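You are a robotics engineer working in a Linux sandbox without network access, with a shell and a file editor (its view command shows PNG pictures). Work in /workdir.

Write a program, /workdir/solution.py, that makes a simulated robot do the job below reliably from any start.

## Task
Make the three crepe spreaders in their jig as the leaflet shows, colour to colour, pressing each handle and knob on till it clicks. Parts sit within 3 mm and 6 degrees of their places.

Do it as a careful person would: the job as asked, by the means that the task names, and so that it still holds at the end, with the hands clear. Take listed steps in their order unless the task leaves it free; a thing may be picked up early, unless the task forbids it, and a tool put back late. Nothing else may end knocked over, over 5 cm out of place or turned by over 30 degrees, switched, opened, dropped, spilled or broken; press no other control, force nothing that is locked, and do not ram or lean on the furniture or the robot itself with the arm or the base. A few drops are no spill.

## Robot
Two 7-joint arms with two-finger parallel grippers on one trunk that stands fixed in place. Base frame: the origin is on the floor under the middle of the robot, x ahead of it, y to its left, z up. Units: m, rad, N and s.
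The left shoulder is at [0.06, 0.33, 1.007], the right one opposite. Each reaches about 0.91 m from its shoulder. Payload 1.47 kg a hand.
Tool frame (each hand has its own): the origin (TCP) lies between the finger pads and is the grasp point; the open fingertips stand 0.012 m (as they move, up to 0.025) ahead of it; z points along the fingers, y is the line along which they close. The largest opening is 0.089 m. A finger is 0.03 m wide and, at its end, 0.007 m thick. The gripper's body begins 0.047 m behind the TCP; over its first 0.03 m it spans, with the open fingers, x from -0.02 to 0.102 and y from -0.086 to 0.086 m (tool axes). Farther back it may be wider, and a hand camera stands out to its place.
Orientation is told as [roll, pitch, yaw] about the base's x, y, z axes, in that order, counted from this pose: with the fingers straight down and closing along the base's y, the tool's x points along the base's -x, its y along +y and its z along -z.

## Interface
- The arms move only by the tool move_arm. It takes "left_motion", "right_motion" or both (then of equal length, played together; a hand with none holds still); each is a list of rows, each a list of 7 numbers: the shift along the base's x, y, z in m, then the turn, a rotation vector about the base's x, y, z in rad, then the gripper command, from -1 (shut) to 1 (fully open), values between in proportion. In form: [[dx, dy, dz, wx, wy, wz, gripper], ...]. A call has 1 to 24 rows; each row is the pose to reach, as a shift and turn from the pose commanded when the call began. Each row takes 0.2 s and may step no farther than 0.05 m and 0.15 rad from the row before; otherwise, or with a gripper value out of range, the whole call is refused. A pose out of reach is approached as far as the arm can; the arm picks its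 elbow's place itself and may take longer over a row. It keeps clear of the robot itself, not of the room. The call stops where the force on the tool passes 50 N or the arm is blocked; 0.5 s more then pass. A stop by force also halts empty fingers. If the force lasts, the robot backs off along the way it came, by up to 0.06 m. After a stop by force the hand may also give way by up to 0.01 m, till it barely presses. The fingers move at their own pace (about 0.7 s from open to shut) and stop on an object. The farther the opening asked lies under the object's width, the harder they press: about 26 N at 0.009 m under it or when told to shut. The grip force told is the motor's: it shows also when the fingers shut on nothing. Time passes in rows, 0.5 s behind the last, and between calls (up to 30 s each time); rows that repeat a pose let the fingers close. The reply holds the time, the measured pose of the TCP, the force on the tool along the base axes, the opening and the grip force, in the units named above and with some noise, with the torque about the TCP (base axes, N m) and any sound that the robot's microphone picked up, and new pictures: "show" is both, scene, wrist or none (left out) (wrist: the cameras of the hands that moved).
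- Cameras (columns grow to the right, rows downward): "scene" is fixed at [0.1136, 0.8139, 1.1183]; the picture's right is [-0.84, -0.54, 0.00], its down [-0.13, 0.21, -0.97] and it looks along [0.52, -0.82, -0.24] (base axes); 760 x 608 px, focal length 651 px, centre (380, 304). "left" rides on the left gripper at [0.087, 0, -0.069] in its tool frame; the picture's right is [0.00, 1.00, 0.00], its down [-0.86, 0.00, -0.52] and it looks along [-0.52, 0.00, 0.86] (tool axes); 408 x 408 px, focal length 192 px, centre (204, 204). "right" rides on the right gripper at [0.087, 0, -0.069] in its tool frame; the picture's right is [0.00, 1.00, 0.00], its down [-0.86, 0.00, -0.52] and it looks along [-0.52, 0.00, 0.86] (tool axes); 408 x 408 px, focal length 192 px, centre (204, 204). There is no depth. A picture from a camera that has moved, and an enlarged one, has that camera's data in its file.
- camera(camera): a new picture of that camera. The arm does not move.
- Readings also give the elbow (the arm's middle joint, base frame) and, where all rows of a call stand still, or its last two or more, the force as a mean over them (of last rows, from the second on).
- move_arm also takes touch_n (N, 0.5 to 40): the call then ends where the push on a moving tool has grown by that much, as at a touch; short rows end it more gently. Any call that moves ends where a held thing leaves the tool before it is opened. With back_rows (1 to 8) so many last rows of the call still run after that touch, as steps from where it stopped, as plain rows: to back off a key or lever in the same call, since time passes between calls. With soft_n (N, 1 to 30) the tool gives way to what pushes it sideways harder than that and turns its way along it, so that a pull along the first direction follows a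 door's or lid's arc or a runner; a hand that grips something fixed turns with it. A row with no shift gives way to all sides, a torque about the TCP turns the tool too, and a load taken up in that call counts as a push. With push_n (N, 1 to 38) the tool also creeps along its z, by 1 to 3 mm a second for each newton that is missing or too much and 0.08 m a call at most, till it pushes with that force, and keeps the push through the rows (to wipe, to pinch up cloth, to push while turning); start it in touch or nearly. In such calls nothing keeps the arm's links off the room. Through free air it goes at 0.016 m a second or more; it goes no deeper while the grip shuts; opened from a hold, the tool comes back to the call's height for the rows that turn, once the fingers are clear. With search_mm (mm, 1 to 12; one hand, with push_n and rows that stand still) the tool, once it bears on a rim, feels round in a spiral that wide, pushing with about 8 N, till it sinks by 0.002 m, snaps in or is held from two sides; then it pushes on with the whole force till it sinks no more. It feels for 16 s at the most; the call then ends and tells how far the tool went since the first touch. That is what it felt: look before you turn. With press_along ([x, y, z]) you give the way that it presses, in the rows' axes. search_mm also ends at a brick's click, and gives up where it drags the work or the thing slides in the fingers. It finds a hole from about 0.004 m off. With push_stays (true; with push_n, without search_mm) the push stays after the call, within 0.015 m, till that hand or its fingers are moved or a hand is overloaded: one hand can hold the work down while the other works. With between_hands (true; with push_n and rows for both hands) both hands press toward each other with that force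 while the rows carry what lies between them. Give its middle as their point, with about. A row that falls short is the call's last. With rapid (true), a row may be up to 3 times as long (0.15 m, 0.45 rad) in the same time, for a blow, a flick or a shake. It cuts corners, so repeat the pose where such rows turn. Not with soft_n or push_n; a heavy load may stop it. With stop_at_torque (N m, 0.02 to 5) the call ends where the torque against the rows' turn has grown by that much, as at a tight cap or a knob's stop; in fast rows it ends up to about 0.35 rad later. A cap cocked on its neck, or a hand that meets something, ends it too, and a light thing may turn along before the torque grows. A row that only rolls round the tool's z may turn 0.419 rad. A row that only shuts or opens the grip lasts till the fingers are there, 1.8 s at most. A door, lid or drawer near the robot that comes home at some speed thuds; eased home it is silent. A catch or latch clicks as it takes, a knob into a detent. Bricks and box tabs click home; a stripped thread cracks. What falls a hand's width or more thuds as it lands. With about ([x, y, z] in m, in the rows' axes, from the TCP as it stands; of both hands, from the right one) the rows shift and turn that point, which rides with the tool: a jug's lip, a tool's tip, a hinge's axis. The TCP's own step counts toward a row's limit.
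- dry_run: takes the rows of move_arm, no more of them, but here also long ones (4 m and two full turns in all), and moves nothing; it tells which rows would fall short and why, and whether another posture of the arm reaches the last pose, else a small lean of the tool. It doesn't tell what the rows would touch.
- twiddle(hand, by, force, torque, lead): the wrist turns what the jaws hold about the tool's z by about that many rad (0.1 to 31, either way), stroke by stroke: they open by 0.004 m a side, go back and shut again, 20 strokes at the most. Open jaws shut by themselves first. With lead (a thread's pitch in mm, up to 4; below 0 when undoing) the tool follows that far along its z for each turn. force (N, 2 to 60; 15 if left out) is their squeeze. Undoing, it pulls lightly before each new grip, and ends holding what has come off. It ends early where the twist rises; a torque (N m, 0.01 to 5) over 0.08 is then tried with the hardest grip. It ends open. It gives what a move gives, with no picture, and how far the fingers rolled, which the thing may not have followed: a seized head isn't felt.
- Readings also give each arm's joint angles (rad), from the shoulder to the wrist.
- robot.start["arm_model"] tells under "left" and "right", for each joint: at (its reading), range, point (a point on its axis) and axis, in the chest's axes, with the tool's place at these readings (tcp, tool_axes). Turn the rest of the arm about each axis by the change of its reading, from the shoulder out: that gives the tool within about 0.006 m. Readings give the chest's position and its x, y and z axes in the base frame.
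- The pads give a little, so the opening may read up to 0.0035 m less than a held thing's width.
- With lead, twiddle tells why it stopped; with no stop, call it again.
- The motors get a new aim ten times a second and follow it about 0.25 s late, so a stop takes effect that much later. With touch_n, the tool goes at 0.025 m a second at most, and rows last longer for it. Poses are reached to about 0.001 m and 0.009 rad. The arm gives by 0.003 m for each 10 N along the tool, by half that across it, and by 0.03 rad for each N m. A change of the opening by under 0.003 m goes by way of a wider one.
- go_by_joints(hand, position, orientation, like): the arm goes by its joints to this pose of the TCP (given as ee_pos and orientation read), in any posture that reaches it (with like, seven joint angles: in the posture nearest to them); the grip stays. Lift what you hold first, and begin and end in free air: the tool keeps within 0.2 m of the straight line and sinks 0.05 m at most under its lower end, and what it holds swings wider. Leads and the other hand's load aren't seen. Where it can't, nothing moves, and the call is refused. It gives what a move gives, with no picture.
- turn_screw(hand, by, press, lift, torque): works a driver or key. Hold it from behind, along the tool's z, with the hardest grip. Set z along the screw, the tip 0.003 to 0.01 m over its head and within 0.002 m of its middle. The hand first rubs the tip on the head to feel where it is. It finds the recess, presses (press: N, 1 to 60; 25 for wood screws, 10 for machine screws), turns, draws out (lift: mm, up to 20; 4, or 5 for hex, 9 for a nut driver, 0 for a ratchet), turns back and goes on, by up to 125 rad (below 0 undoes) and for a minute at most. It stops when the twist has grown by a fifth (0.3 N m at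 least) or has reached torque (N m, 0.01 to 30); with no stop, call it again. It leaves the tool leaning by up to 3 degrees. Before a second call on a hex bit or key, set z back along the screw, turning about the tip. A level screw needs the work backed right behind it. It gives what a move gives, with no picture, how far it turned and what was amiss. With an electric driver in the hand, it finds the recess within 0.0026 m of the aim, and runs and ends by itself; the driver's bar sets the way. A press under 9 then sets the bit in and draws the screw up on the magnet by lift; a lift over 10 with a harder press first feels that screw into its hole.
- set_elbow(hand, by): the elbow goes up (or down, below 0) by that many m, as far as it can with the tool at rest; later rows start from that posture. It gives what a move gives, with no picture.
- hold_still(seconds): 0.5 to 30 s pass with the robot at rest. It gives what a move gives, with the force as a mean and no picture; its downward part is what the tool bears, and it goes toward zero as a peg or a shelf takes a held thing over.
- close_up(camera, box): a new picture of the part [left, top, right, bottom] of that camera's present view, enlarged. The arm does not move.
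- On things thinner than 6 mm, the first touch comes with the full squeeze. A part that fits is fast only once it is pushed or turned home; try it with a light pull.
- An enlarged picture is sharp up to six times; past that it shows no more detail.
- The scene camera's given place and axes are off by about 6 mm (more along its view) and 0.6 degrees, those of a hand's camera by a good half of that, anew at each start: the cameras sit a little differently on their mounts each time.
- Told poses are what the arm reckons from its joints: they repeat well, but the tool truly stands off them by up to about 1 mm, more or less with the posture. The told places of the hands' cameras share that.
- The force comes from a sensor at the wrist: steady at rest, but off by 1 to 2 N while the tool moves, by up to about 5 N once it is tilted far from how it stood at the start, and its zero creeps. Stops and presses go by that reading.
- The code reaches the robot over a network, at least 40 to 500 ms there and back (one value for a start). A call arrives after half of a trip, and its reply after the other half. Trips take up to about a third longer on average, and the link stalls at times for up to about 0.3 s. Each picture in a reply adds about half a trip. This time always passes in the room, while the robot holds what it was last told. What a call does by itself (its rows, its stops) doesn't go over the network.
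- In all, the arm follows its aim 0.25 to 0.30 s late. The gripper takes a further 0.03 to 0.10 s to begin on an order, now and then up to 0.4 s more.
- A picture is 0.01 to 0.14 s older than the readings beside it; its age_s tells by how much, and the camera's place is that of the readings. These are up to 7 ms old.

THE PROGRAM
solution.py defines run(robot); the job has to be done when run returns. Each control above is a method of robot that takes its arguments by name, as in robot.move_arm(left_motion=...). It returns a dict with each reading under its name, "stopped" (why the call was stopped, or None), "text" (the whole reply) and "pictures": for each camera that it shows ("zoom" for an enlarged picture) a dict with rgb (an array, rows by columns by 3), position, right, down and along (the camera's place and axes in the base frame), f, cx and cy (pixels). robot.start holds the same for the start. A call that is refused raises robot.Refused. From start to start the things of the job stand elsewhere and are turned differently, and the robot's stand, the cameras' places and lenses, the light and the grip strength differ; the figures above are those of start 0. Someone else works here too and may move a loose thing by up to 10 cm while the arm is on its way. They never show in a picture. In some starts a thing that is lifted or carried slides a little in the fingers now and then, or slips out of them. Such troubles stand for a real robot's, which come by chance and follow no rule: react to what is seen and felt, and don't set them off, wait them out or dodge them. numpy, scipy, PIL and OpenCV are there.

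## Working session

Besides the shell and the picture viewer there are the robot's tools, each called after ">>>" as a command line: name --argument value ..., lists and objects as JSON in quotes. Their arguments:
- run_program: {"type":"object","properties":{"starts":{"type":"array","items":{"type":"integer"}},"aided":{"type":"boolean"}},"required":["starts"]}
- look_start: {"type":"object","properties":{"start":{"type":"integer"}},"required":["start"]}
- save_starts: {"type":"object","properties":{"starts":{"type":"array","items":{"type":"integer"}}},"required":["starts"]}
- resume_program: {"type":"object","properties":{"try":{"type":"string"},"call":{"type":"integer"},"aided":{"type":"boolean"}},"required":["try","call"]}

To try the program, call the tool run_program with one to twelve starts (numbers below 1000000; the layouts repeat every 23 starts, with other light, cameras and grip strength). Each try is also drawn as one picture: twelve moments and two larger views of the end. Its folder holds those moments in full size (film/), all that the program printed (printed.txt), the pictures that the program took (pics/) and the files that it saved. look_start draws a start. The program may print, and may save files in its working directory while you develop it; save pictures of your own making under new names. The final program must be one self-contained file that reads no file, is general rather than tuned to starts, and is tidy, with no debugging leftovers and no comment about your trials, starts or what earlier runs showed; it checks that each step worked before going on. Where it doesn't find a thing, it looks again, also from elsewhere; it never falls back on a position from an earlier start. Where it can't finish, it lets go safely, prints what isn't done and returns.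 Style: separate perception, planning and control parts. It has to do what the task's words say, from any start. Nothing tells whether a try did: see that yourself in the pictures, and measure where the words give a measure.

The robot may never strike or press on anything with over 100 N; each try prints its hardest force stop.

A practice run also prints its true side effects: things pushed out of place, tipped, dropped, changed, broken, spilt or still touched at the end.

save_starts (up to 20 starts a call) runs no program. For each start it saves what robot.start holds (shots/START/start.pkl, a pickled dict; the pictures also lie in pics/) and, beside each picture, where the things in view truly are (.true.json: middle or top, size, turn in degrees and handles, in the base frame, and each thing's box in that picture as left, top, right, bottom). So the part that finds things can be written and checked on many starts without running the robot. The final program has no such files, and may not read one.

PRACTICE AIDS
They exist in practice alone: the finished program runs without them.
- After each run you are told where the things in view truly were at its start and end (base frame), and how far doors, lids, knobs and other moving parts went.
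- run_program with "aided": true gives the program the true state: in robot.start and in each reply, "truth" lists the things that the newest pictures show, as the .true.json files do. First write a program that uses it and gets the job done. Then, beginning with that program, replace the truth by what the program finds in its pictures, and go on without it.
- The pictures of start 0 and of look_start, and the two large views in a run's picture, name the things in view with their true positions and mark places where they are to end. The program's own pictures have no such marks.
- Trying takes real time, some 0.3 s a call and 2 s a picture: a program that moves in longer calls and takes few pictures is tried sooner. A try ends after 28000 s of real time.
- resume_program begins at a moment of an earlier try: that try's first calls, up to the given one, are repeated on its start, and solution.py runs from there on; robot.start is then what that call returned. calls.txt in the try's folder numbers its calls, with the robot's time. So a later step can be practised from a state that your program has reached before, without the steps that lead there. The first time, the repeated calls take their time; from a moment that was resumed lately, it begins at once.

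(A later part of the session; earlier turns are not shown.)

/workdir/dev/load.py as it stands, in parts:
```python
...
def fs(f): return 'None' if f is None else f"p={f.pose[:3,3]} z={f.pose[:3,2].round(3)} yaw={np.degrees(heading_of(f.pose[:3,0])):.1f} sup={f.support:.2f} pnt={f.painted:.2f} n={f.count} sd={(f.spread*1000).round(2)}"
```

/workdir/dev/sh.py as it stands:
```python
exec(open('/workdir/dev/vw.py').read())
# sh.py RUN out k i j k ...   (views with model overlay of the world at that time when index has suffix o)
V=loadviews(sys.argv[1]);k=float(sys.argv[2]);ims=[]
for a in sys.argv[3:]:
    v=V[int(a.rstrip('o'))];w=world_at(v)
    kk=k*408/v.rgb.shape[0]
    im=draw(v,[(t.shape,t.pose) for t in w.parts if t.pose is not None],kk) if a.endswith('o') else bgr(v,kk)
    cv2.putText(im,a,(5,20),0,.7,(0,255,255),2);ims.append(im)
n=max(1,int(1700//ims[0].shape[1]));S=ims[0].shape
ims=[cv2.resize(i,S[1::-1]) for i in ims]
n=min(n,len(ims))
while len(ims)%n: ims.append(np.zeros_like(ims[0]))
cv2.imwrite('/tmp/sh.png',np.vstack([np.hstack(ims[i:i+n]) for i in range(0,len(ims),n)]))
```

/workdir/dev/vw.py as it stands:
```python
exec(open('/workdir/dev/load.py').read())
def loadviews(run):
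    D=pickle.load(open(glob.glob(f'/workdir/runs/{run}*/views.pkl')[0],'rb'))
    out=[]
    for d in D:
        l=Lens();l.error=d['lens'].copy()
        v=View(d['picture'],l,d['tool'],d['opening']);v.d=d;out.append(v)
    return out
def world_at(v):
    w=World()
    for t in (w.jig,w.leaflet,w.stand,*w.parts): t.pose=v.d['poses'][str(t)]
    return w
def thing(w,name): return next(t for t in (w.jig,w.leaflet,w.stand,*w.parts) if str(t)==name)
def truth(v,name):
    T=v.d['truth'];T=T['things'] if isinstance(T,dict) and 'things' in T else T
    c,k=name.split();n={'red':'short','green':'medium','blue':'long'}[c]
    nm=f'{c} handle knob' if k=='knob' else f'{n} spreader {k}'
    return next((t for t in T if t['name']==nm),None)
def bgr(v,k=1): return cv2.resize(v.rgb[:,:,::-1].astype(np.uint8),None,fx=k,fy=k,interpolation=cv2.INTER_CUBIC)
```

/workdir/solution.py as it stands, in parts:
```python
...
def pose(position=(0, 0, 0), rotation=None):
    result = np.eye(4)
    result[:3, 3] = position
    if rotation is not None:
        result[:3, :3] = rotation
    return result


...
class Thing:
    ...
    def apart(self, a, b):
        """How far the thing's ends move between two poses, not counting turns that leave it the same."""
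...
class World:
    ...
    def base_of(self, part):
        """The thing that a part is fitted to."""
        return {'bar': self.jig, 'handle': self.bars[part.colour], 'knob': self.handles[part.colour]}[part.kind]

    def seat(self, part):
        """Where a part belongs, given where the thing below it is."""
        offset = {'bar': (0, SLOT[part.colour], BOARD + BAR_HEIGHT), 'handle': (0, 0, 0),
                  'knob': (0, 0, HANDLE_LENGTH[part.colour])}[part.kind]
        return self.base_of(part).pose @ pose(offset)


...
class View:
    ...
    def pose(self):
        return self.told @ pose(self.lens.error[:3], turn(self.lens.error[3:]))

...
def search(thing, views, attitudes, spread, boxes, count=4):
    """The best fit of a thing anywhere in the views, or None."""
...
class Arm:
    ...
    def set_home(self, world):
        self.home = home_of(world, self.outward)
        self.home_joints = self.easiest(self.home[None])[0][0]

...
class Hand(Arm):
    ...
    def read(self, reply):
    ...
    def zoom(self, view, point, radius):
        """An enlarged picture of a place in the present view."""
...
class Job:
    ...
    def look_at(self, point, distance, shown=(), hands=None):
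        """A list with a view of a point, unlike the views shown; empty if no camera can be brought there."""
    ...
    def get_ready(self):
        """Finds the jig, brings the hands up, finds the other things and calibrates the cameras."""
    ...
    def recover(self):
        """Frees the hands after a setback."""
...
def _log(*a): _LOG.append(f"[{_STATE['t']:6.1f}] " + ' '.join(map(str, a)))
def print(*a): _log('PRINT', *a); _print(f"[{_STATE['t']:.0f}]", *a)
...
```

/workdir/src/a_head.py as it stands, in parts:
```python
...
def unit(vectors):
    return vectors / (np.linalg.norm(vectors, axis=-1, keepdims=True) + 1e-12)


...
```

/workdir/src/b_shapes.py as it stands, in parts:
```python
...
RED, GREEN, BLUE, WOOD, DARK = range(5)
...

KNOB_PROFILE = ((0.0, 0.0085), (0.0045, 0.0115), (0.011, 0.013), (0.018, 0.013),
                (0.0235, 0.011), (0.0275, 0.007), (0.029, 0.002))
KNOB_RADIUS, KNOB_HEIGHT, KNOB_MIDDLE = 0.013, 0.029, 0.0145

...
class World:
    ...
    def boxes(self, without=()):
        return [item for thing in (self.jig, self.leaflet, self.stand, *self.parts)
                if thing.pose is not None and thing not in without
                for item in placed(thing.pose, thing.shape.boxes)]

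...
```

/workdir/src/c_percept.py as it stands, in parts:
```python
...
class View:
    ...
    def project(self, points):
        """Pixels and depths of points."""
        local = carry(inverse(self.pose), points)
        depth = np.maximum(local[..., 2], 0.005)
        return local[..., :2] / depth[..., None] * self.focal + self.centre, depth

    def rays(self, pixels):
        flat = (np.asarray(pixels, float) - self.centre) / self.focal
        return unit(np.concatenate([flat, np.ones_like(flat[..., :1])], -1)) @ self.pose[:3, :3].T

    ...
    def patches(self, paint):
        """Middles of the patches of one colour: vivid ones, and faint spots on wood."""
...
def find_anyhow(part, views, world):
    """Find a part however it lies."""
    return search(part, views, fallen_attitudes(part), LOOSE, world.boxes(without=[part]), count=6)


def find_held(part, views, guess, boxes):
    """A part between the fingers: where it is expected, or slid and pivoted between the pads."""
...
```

View /tmp/sh.png

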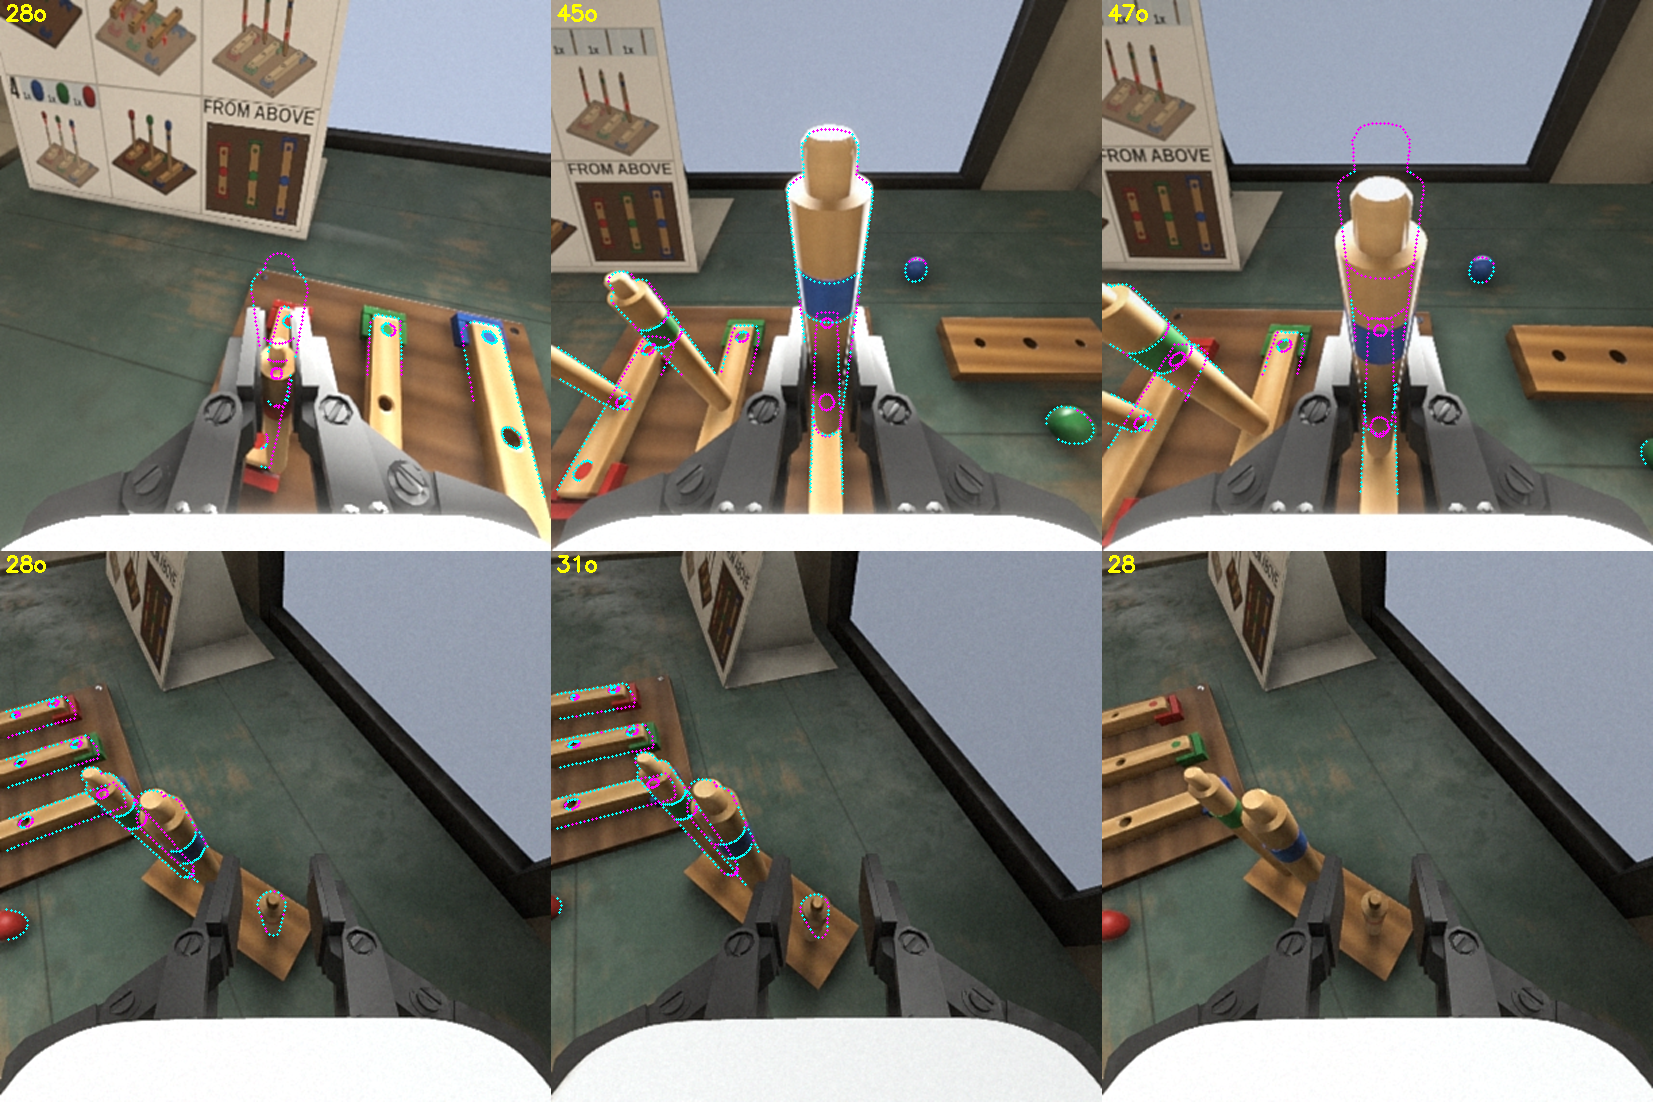

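```bash
cd /workdir; cat > dev/res.py <<'E'
# res.py RUN CALL [script.py]: builds solution.py that restores the job's state at that call
import sys,pickle,re,subprocess,numpy as np,glob
run,call=sys.argv[1],int(sys.argv[2])
log=open(f'/workdir/runs/{run}/log.txt').read()
t=float(re.search(r'\[\s*([\d.]+)\]\s+#%d '%call,log).group(1))
D=pickle.load(open(f'/workdir/runs/{run}/views.pkl','rb'))
d=next((x for x in D if x['t']>=t),D[-1])
lens={x['side']:x['lens'].tolist() for x in D}
poses={k:None if v is None else v.tolist() for k,v in d['poses'].items()}
held=(d['side'],d['part'],d['hold'].tolist()) if d['part']!='None' and d['t']==t else None
s=f'''
_POSES={poses!r}
_LENS={lens!r}
_HELD={held!r}
def _restore(self):
    w=self.world
    for t in (w.jig,w.leaflet,w.stand,*w.parts): t.pose=None if _POSES[str(t)] is None else np.array(_POSES[str(t)])
    for p in w.parts:
        b=w.base_of(p)
        if p.pose is not None and b.pose is not None and p.apart(p.pose,w.seat(p))<0.005: p.fitted=p.clicked=True
    for h in self.hands:
        h.set_home(w);h.lens.error=np.array(_LENS[h.side]);h.asked=h.opening
        if _HELD and _HELD[0]==h.side:
            h.part=next(p for p in w.parts if str(p)==_HELD[1]);h.hold=np.array(_HELD[2]);h.asked=0;h.part.fitted=False
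    for p in w.parts:
        if p.pose is None: p.last_seen=min((h.tool[:3,3] for h in self.hands),key=lambda x:np.linalg.norm(x-w.jig.pose[:3,3]))
    _log('RESTORED',[str(p) for p in w.parts if not p.fitted])
    if _HELD: self.recover()
Job.get_ready=_restore
'''
if len(sys.argv)>3: s+=open(sys.argv[3]).read()
open('/tmp/extra.py','w').write(s)
subprocess.run('cd /workdir; ./build.sh /tmp/extra.py',shell=True)
print('t',t,'view t',d['t'],'held',held and held[:2],'unknown',[k for k,v in poses.items() if v is None])
E
cat build.sh; grep -n "#2[0-9][0-9] " runs/011_start33/log.txt | awk -F'[][]' '$2>450 && $2<470 || $2>556 && $2<570' | cut -c1-120
cat > /tmp/shoot.py <<'E'
def _shoot(self):
    self.get_ready();shown=[]
    for k in range(6):
        vs=self.look_at(_P,0.2,shown)
        if vs:
            h=next(h for h in self.hands if h.lens is vs[0].lens);shown+=vs;h.zoom(vs[0],_P,0.024)
Job.run=_shoot
_P=np.array([0.379,-0.105,0.753])
E

```

```text
#!/bin/bash
cd /workdir
if [ "$1" = final ]; then cat src/[a-y]_*.py > solution.py; else cat src/[a-z]_*.py $1 > solution.py; fi
python3 -m py_compile solution.py && rm -rf __pycache__ && wc -l solution.py
327:[ 451.4]    #219 r 24 [-87.7 349.2 189. ]  p=[0.7065, -0.361, 0.9988] w=0.0 F=[-0.8, 2.4, 1.0] q=[-0.4   0.22  0.36 
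331:[ 453.0]    #220 r 2 [0. 0. 0.]  p=[0.7068, -0.3643, 0.9985] w=0.046 F=[-0.6, 0.2, 0.5] 
332:[ 455.0]    #221 r 6 [ 0.  0. 65.]  p=[0.7064, -0.364, 1.0644] w=0.046 F=[0.2, 0.0, 0.3] 
335:[ 456.6]    #222 r J   p=[0.5978, -0.3545, 1.0587] w=0.046 F=[-0.4, 0.1, 0.1] q=[-0.04 -0.21 -0.01  2.28 -0.01  0.42
336:[ 458.8]    #223 r 7 [   0.8   -0.3 -117.1]  p=[0.5992, -0.3553, 0.9426] w=0.0883 F=[-0.4, 0.2, 0.6] 
337:[ 459.8]    #224 r 1 [0. 0. 0.] {'show': 'wrist'} p=[0.5992, -0.3553, 0.9425] w=0.0883 F=[-0.6, -0.1, 0.3] 
339:[ 462.4]    #226 r 6 [  0.    0.  117.5]  p=[0.5994, -0.3551, 1.061] w=0.0883 F=[-0.7, -0.2, 0.5] 
340:[ 464.8]    #227 r J   p=[0.7, -0.3764, 1.0601] w=0.0883 F=[-0.7, 0.2, 0.3] q=[ 0.03  0.51 -0.12  1.12 -0.03  1.39  
341:[ 468.1]    #228 r 9 [  21.3    0.2 -154.9]  p=[0.721, -0.3758, 0.9056] w=0.0883 F=[-0.3, 0.1, -0.2] 
342:[ 469.1]    #229 r 1 [0. 0. 0.] {'show': 'wrist'} p=[0.7209, -0.3759, 0.9053] w=0.0883 F=[-0.2, -0.1, 0.2] 
406:[ 557.1]    #271 l 6 [ 0.  0. 65.]  p=[0.6406, -0.0091, 1.0262] w=0.0464 F=[-0.9, 0.7, -0.9] 
407:[ 558.0]    #272 l 1 [0. 0. 0.] {'show': 'wrist'} p=[0.641, -0.0094, 1.0261] w=0.0464 F=[-0.4, 0.4, -0.7] 
412:[ 559.9]    #274 l 3 [ 0.   0.  33.9]  p=[0.6411, -0.0088, 1.0605] w=0.0464 F=[-0.4, 0.5, -0.4] 
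413:[ 563.0]    #275 l J   p=[0.5386, 0.0259, 1.0599] w=0.0464 F=[-0.3, 0.5, -0.4] q=[ 0.43 -0.12  0.13  2.18  0.04  0.4
414:[ 565.2]    #276 l 7 [  -0.     0.3 -118.3]  p=[0.5386, 0.0261, 0.9417] w=0.0888 F=[-0.6, 0.4, 0.1] 
415:[ 566.2]    #277 l 1 [0. 0. 0.] {'show': 'wrist'} p=[0.5386, 0.0261, 0.9421] w=0.0888 F=[-0.5, 0.6, 0.2] 
417:[ 568.8]    #279 l 6 [  0.    0.  117.9]  p=[0.5389, 0.0261, 1.0603] w=0.0888 F=[-0.5, 0.4, -0.1] 
```

```bash
cd /workdir; python3 dev/res.py 011_start33 277 /tmp/shoot.py
```

```text
1827 solution.py
t 566.2 view t 566.2 held None unknown ['green knob']
```

>>> resume_program --try "011_start33" --call 277 --aided true

```text
start 33: the program ran to its end; ended at 637 s after 38 calls; force stops 0; side effects: none; picture: runs/012_start33/film.png
truly, at the start (base frame, m): short spreader bar middle [0.673, 0.396, 0.75], turned 169.0 degrees; medium spreader bar middle [0.446, -0.019, 0.75], turned 14.0 degrees; long spreader bar middle [0.402, 0.273, 0.75], turned 11.0 degrees; short spreader handle middle [0.599, -0.248, 0.821], turned -107.0 degrees; red handle knob middle [0.846, -0.206, 0.755], turned 177.0 degrees; medium spreader handle middle [0.628, -0.152, 0.831], turned -107.0 degrees; green handle knob middle [0.71, -0.37, 0.755], turned 11.0 degrees; long spreader handle middle [0.613, -0.2, 0.841], turned -107.0 degrees; blue handle knob middle [0.468, -0.197, 0.755], turned -83.0 degrees; handle stand middle [0.613, -0.2, 0.751], turned -107.0 degrees
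truly, at the end (base frame, m): short spreader bar middle [0.64, 0.161, 0.762], turned 90.0 degrees; medium spreader bar middle [0.641, 0.075, 0.762], turned 90.0 degrees; long spreader bar middle [0.641, -0.01, 0.762], turned 90.0 degrees; short spreader handle middle [0.64, 0.161, 0.831], turned -102.0 degrees; red handle knob middle [0.64, 0.161, 0.907], turned 178.0 degrees; medium spreader handle middle [0.641, 0.075, 0.841], turned -66.0 degrees; green handle knob middle [0.379, -0.105, 0.753], turned 92.0 degrees; long spreader handle middle [0.641, -0.01, 0.851], turned -81.0 degrees; blue handle knob middle [0.641, -0.01, 0.947], turned -98.0 degrees; handle stand middle [0.613, -0.2, 0.751], turned -107.0 degrees
[636] Not done: green knob
```

```bash
cd /workdir; export OMP_NUM_THREADS=1 OPENBLAS_NUM_THREADS=1; python3 dev/sh.py 012_start33 1.35 1 3 5 7 9 11; python3 - <<'E'
import pickle
D=pickle.load(open('/workdir/runs/012_start33/views.pkl','rb'))
print(D[1]['picture']['rgb'].shape,D[1]['picture']['f'],D[0]['picture']['f'],[d['side'] for d in D])
T=D[0]['truth'];print([t for t in T if 'green' in t['name']])
E
```

```text
(408, 408, 3) 1153.9 192.3 ['left', 'left', 'left', 'left', 'left', 'left', 'right', 'right', 'right', 'right', 'left', 'left']
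[{'name': 'green handle knob', 'centre': [0.379, -0.105, 0.753], 'size': [0.026, 0.026, 0.029], 'yaw': 92.0, 'tilt': 90, 'foot_top_z': [0.735, 0.771]}]
```

View /tmp/sh.png

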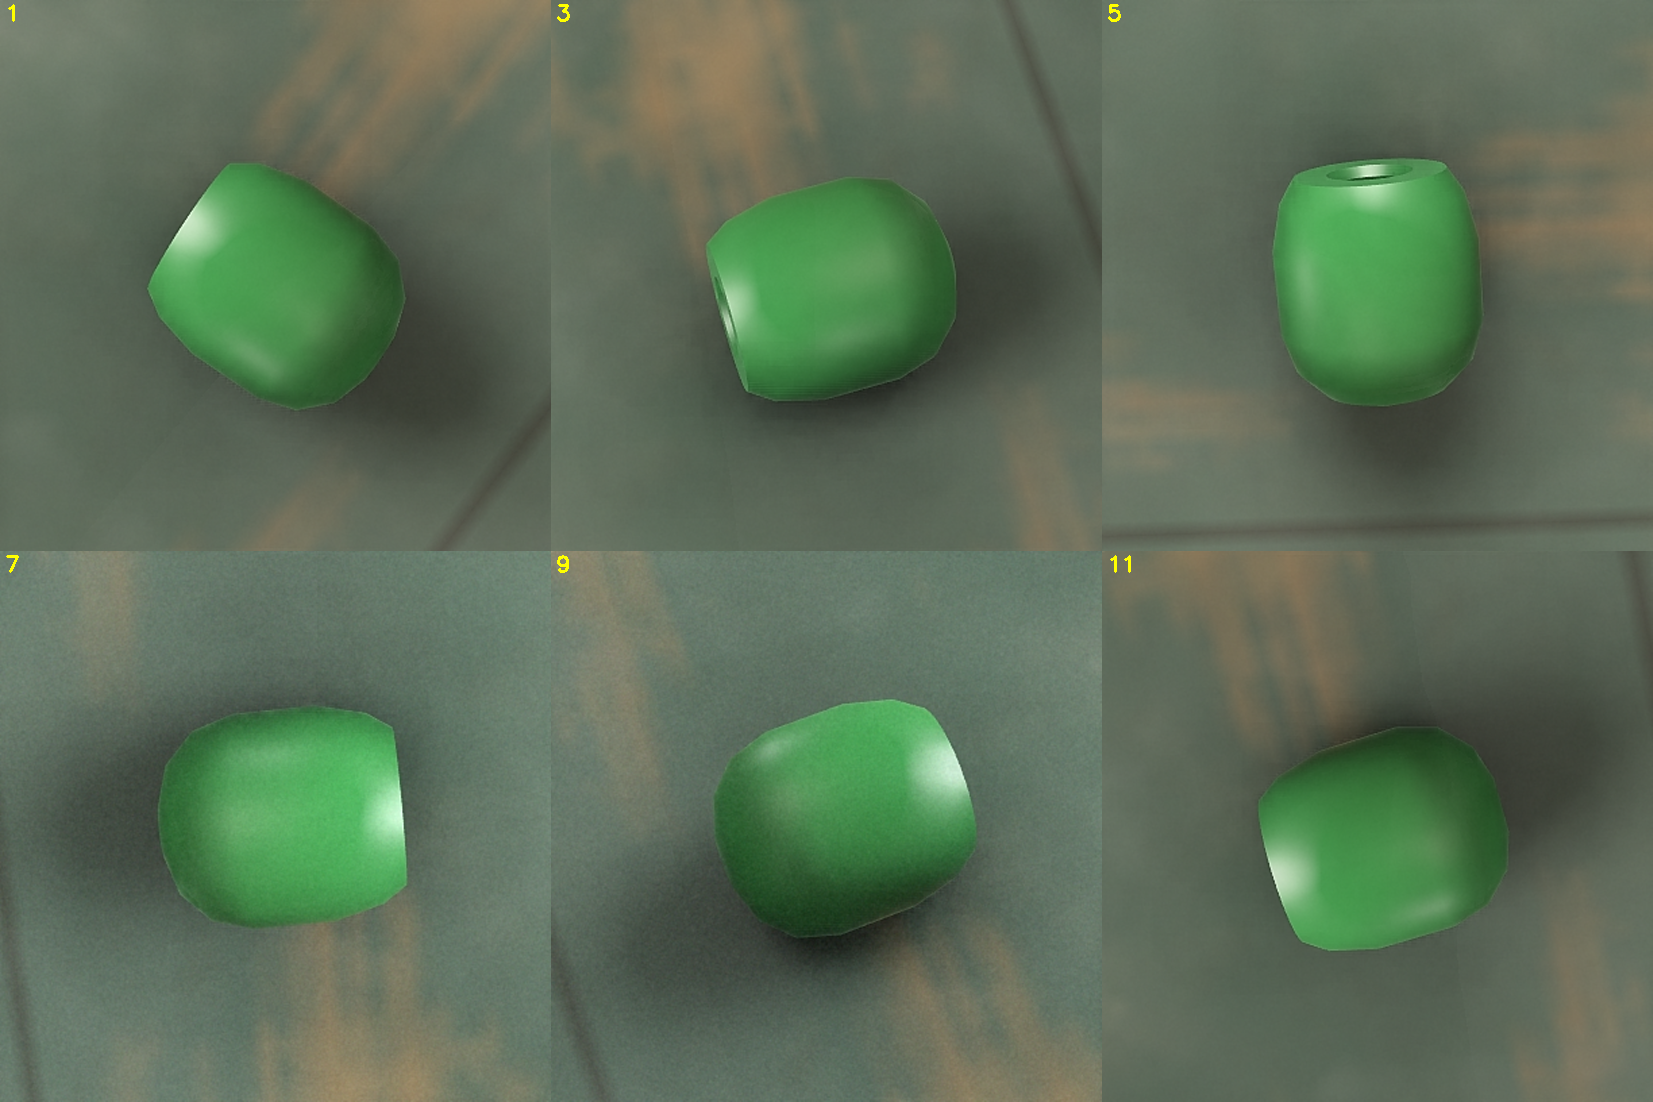

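```bash
cd /workdir; export OMP_NUM_THREADS=1 OPENBLAS_NUM_THREADS=1; cat > dev/kp.py <<'E'
exec(open('/workdir/dev/vw.py').read())
V=loadviews('012_start33')[1::2]
planes=[]
for i,v in enumerate(V):
    g=v.rgb[...,1]/(v.rgb.sum(-1)+1);m=(cv2.GaussianBlur(g,(0,0),.8)>0.42)|(v.rgb.min(-1)>170)
    big=cv2.resize(m.astype(np.float32),None,fx=4,fy=4)>0.5
    n,lab,st,_=cv2.connectedComponentsWithStats(big.astype(np.uint8));k=1+st[1:,4].argmax()
    P=(np.argwhere(lab==k)[:,::-1]+.5)/4-.5;H=cv2.convexHull(P.astype(np.float32))[:,0]
    for a in np.arange(0,6.28,.04):
        nn=np.array([np.cos(a),np.sin(a)]);p=H[(H@nn).argmax()]+nn*.125
        r1,r2=v.rays(np.array([p,p+np.array([-nn[1],nn[0]])*5]));N=unit(np.cross(r1,r2))
        if N@(v.rays(p+nn*5))<0:N=-N
        planes.append((i,*N,N@v.pose[:3,3]))
planes=np.array(planes);I=planes[:,0].astype(int);N=planes[:,1:4];D=planes[:,4]
def prof(x): return np.column_stack([np.r_[0,x[:5],.029],x[5:12]])
def res(x):
    P=prof(x);a=np.array([np.cos(x[12])*np.cos(x[13]),np.sin(x[12])*np.cos(x[13]),np.sin(x[13])])
    c=x[14:17]+x[17:].reshape(-1,3)[I];na=N@a
    h=(na[:,None]*(P[:,0]-.0145)+np.sqrt(1-na**2)[:,None]*P[:,1]).max(1)
    return np.r_[((N*c).sum(1)+h-D)*1000,x[17:]*1000*.3,(x[14:17]-(.379,-.105,.753))*1000]
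best=None
for yaw in np.arange(0,6.28,.8):
    x0=np.r_[.0036,.011,.019,.0245,.0278,.0095,.0117,.013,.0128,.0105,.006,.001,yaw,0,.379,-.105,.753,np.zeros(18)]
    r=least_squares(res,x0,x_scale=.001,loss='soft_l1',f_scale=.1)
    if best is None or r.cost<best.cost:best=r
x=best.x;print(prof(x)*1000,x[12:17],x[17:].reshape(-1,3)*1000,np.std(res(x)[:len(I)]))
E
python3 dev/kp.py
```

```text
[[ 0.      9.3395]
 [ 3.0611 11.4126]
 [ 9.0116 12.8466]
 [19.1188 12.8303]
 [24.0968 11.279 ]
 [27.5231  7.8111]
 [29.      3.5463]] [ 3.1839 -0.0073  0.379  -0.1044  0.753 ] [[-0.167   0.2613  0.1808]
 [-0.3374  0.0592 -0.4843]
 [-0.0365  0.3546 -0.1586]
 [ 0.1656  0.9441  0.1962]
 [ 0.2587  0.5134  0.3551]
 [-0.1733 -0.0033  0.0061]] 0.05414109623089565
```

```bash
cd /workdir; export OMP_NUM_THREADS=1 OPENBLAS_NUM_THREADS=1; python3 - <<'E'
p='src/b_shapes.py'; s=open(p).read()
old=s[s.index("KNOB_PROFILE ="):s.index("KNOB_RADIUS,")]
s=s.replace(old,'''KNOB_PROFILE = ((0.0, 0.0094), (0.003, 0.0115), (0.009, 0.013), (0.019, 0.013),
                (0.024, 0.0114), (0.0275, 0.0079), (0.029, 0.0036))
''')
open(p,'w').write(s)
E
cat > /tmp/t1.py <<'E'
exec(open('/workdir/dev/vw.py').read())
V=loadviews('011_start34')
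_fit=fit
def fit(*a,**k):
    r=_fit(*a,**k);print('   guess',a[1][:3,3],a[1][:3,2].round(2),'->',fs(r));return r
for i in (47,28):
    v=V[i];w=world_at(v);p=thing(w,v.d['part']);print(i,truth(v,str(p)))
    print(fs(find_held(p,[v],v.tool@v.d['hold'],w.boxes(without=[p]))))
V=loadviews('011_start32')
for i in (62,63,64):
    v=V[i];w=world_at(v);p=thing(w,'red knob');print(i,v.project(np.array([.664,.118,.785])),v.patches(RED).round())
    print(fs(find_anyhow(p,[v],w)))
E
python3 /tmp/t1.py
```

```text
47 {'name': 'long spreader handle', 'centre': [0.631, -0.06, 0.863], 'size': [0.017, 0.017, 0.182], 'yaw': -77.0, 'tilt': 1, 'foot_top_z': [0.772, 0.954]}
   guess [ 0.6406 -0.058   0.7889] [ 0.01 -0.    1.  ] -> p=[ 0.6377 -0.0572  0.7853] z=[-0.034 -0.011  0.999] yaw=-14.3 sup=0.52 pnt=0.28 n=88 sd=[ 0.36  0.18  0.6   7.64 10.1   3.5 ]
   guess [ 0.5971 -0.0588  0.7617] [0.3  0.   0.95] -> p=[ 0.6011 -0.0596  0.7683] z=[0.295 0.007 0.955] yaw=-14.9 sup=0.49 pnt=0.63 n=69 sd=[ 0.85  0.17  0.68  7.97 15.42  2.8 ]
   guess [ 0.5963 -0.0588  0.7576] [0.36 0.   0.93] -> p=[ 0.5973 -0.0595  0.7594] z=[0.37  0.003 0.929] yaw=-15.3 sup=0.53 pnt=0.76 n=66 sd=[ 0.91  0.16  0.76  7.96 18.11  3.19]
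   guess [ 0.6105 -0.0585  0.7527] [0.25 0.   0.97] -> p=[ 0.6055 -0.0596  0.759 ] z=[0.301 0.006 0.953] yaw=-14.9 sup=0.47 pnt=0.74 n=60 sd=[ 1.15  0.18  0.91  7.99 18.52  3.31]
None
28 {'name': 'short spreader handle', 'centre': [0.599, 0.098, 0.837], 'size': [0.013, 0.013, 0.142], 'yaw': -92.0, 'tilt': 13, 'foot_top_z': [0.766, 0.908]}
   guess [0.617  0.1042 0.813 ] [-0.  0.  1.] -> p=[0.6185 0.1046 0.8141] z=[-0.051 -0.002  0.999] yaw=-0.2 sup=0.47 pnt=0.00 n=34 sd=[0.9  0.21 0.96 7.37 7.07 5.08]
   guess [0.6444 0.1113 0.8127] [-0.5  -0.13  0.86] -> p=[0.6455 0.1109 0.8155] z=[-0.547 -0.139  0.826] yaw=-3.1 sup=0.36 pnt=0.17 n=30 sd=[1.35 0.25 1.   5.6  6.46 7.16]
   guess [0.6269 0.1068 0.826 ] [-0.34 -0.08  0.94] -> p=[0.6289 0.1078 0.8238] z=[-0.359 -0.089  0.929] yaw=-1.3 sup=0.32 pnt=0.00 n=27 sd=[1.29 0.32 0.76 6.35 7.62 6.52]
   guess [0.588  0.0963 0.7568] [0.17 0.05 0.98] -> p=[0.5851 0.0954 0.7563] z=[0.169 0.05  0.984] yaw=-0.4 sup=0.68 pnt=0.00 n=27 sd=[1.53 0.36 1.17 7.86 8.51 5.  ]
None
62 (array([197.6636, 171.1389]), np.float64(0.2766574116073329)) [[209. 167.]
 [160. 207.]
 [244.   8.]
 [214. 167.]
 [166. 203.]
 [296. 234.]
 [204. 284.]
 [171. 212.]
 [292.  39.]
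 [222. 175.]
 [161. 194.]
 [215. 298.]
 [210. 306.]
 [332.   4.]
 [209. 158.]
 [195. 180.]
 [150. 201.]
 [289. 340.]
 [279. 327.]
 [232. 168.]
 [207. 174.]
 [219. 150.]
 [251.  41.]
 [322.   1.]
 [268.   8.]
 [265.  68.]
 [190. 172.]]
   guess [0.5877 0.0767 0.753 ] [0. 1. 0.] -> p=[0.5822 0.0767 0.7534] z=[ 0.002  1.    -0.001] yaw=-137.7 sup=0.10 pnt=0.08 n=1 sd=[  3.56  20.     9.88 299.99 299.99 299.9 ]
   guess [0.5877 0.1057 0.753 ] [-0. -1.  0.] -> p=[0.582  0.1107 0.7532] z=[-0.003 -1.     0.001] yaw=-74.9 sup=0.29 pnt=0.22 n=2 sd=[  3.41   2.56   9.88 299.91 299.97 299.44]
   guess [0.5908 0.0774 0.765 ] [0. 1. 0.] -> p=[0.5869 0.0836 0.7663] z=[-0.034  0.999  0.008] yaw=98.6 sup=0.36 pnt=0.31 n=5 sd=[  2.88   4.79   9.11 295.01 299.95 238.72]
   guess [0.5908 0.1064 0.765 ] [-0. -1.  0.] -> p=[0.5852 0.1175 0.7651] z=[ 0.025 -0.999  0.019] yaw=-78.2 sup=0.62 pnt=0.53 n=8 sd=[  3.2    1.32   9.75 267.13 298.96 231.49]
   guess [0.5948 0.0783 0.781 ] [0. 1. 0.] -> p=[0.5935 0.0848 0.7844] z=[-0.09   0.996  0.022] yaw=133.1 sup=0.38 pnt=0.35 n=8 sd=[  2.33   1.37   7.69 288.9  298.49 154.73]
   guess [0.5948 0.1073 0.781 ] [-0. -1.  0.] -> p=[0.5905 0.111  0.7846] z=[ 0.127 -0.991 -0.051] yaw=73.9 sup=0.48 pnt=0.43 n=10 sd=[  2.19   1.24   7.49 216.05 287.66 134.36]
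None
63 (array([197.6534, 176.3707]), np.float64(0.27757334535096256)) [[198. 165.]
 [217. 225.]
 [ 53.  57.]
 [ 31.  29.]
 [ 72.  79.]
 [201. 160.]
 [216. 218.]
 [301. 102.]
 [311. 214.]
 [226. 218.]
 [207. 223.]
 [210. 154.]
 [111.  40.]
 [ 69.  79.]
 [330. 209.]
 [338. 216.]
 [ 43.  34.]
 [ 31.  39.]
 [397. 151.]
 [206. 180.]
 [188. 162.]
 [204. 169.]
 [ 38.  38.]
 [318. 212.]
 [191. 159.]
 [186. 148.]
 [240. 117.]
 [198. 148.]]
   guess [0.5866 0.0762 0.753 ] [0. 1. 0.] -> p=[0.5865 0.0762 0.753 ] z=[ 0.  1. -0.] yaw=-12.3 sup=0.10 pnt=0.08 n=1 sd=[  2.56  20.     9.95 300.   299.98 299.97]
   guess [0.5866 0.1052 0.753 ] [-0. -1.  0.] -> p=[0.5869 0.1052 0.753 ] z=[ 0. -1. -0.] yaw=138.6 sup=0.11 pnt=0.09 n=1 sd=[  2.76  20.     9.95 299.98 299.98 299.56]
   guess [0.5895 0.077  0.765 ] [0. 1. 0.] -> p=[0.5859 0.0841 0.7659] z=[-0.031  0.999  0.007] yaw=139.8 sup=0.33 pnt=0.29 n=5 sd=[  2.82   2.4    9.04 294.83 299.31 214.45]
   guess [0.5895 0.106  0.765 ] [-0. -1.  0.] -> p=[0.5839 0.1095 0.7661] z=[ 0.085 -0.996 -0.027] yaw=101.2 sup=0.29 pnt=0.25 n=4 sd=[  3.2    7.32   9.82 293.8  299.78 221.4 ]
   guess [0.5932 0.078  0.781 ] [0. 1. 0.] -> p=[0.5913 0.085  0.7814] z=[-0.092  0.995  0.033] yaw=72.8 sup=0.43 pnt=0.39 n=9 sd=[  2.47   1.67   8.51 290.42 299.31 161.86]
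   guess [0.5932 0.107  0.781 ] [-0. -1.  0.] -> p=[0.5889 0.1125 0.7822] z=[ 0.032 -0.992 -0.122] yaw=92.5 sup=0.43 pnt=0.39 n=9 sd=[  2.28   1.5    8.01 216.39 288.91 146.13]
None
64 (array([225.7733, 131.1818]), np.float64(0.29632364017921364)) [[241. 186.]
 [225. 131.]
 [246.  98.]
 [128.  50.]
 [  1.  15.]
 [122.  27.]
 [ 41.  19.]
 [ 54.  62.]
 [241. 173.]
 [134.  70.]
 [353. 185.]
 [172.  45.]
 [252. 176.]
 [230. 176.]
 [243.  88.]
 [245. 102.]
 [ 64.  48.]
 [304.  97.]
 [233. 128.]
 [216. 121.]
 [228. 139.]
 [233. 192.]
 [250.  95.]
 [254. 188.]
 [234. 117.]
 [128.  33.]
 [315. 178.]
 [119.  34.]]
   guess [0.6907 0.1108 0.74  ] [0. 0. 1.] -> p=[0.6907 0.1108 0.74  ] z=[0. 0. 1.] yaw=0.0 sup=0.00 pnt=0.00 n=0 sd=[ 20.  20.  10. 300. 300. 300.]
   guess [0.6907 0.1108 0.74  ] [0. 0. 1.] -> p=[0.6907 0.1108 0.74  ] z=[0. 0. 1.] yaw=135.0 sup=0.00 pnt=0.00 n=0 sd=[ 20.  20.  10. 300. 300. 300.]
   guess [0.6807 0.1143 0.752 ] [0. 0. 1.] -> p=[0.681  0.1101 0.7527] z=[0.03  0.073 0.997] yaw=-0.6 sup=0.67 pnt=0.55 n=6 sd=[  8.31   2.62   8.78 219.29 290.67 297.9 ]
   guess [0.6807 0.1143 0.752 ] [0. 0. 1.] -> p=[0.681  0.1101 0.7527] z=[0.03  0.073 0.997] yaw=134.5 sup=0.67 pnt=0.55 n=6 sd=[  8.31   2.62   8.78 219.29 290.67 297.9 ]
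   guess [0.6674 0.1188 0.768 ] [0. 0. 1.] -> p=[0.668  0.1166 0.7681] z=[-0.046 -0.028  0.999] yaw=-0.7 sup=0.50 pnt=0.43 n=6 sd=[  6.8    2.3    7.73 229.7  252.23 299.58]
   guess [0.6674 0.1188 0.768 ] [0. 0. 1.] -> p=[0.668  0.1166 0.7681] z=[-0.046 -0.028  0.999] yaw=134.3 sup=0.50 pnt=0.43 n=6 sd=[  6.8    2.3    7.73 229.7  252.23 299.58]
None
```

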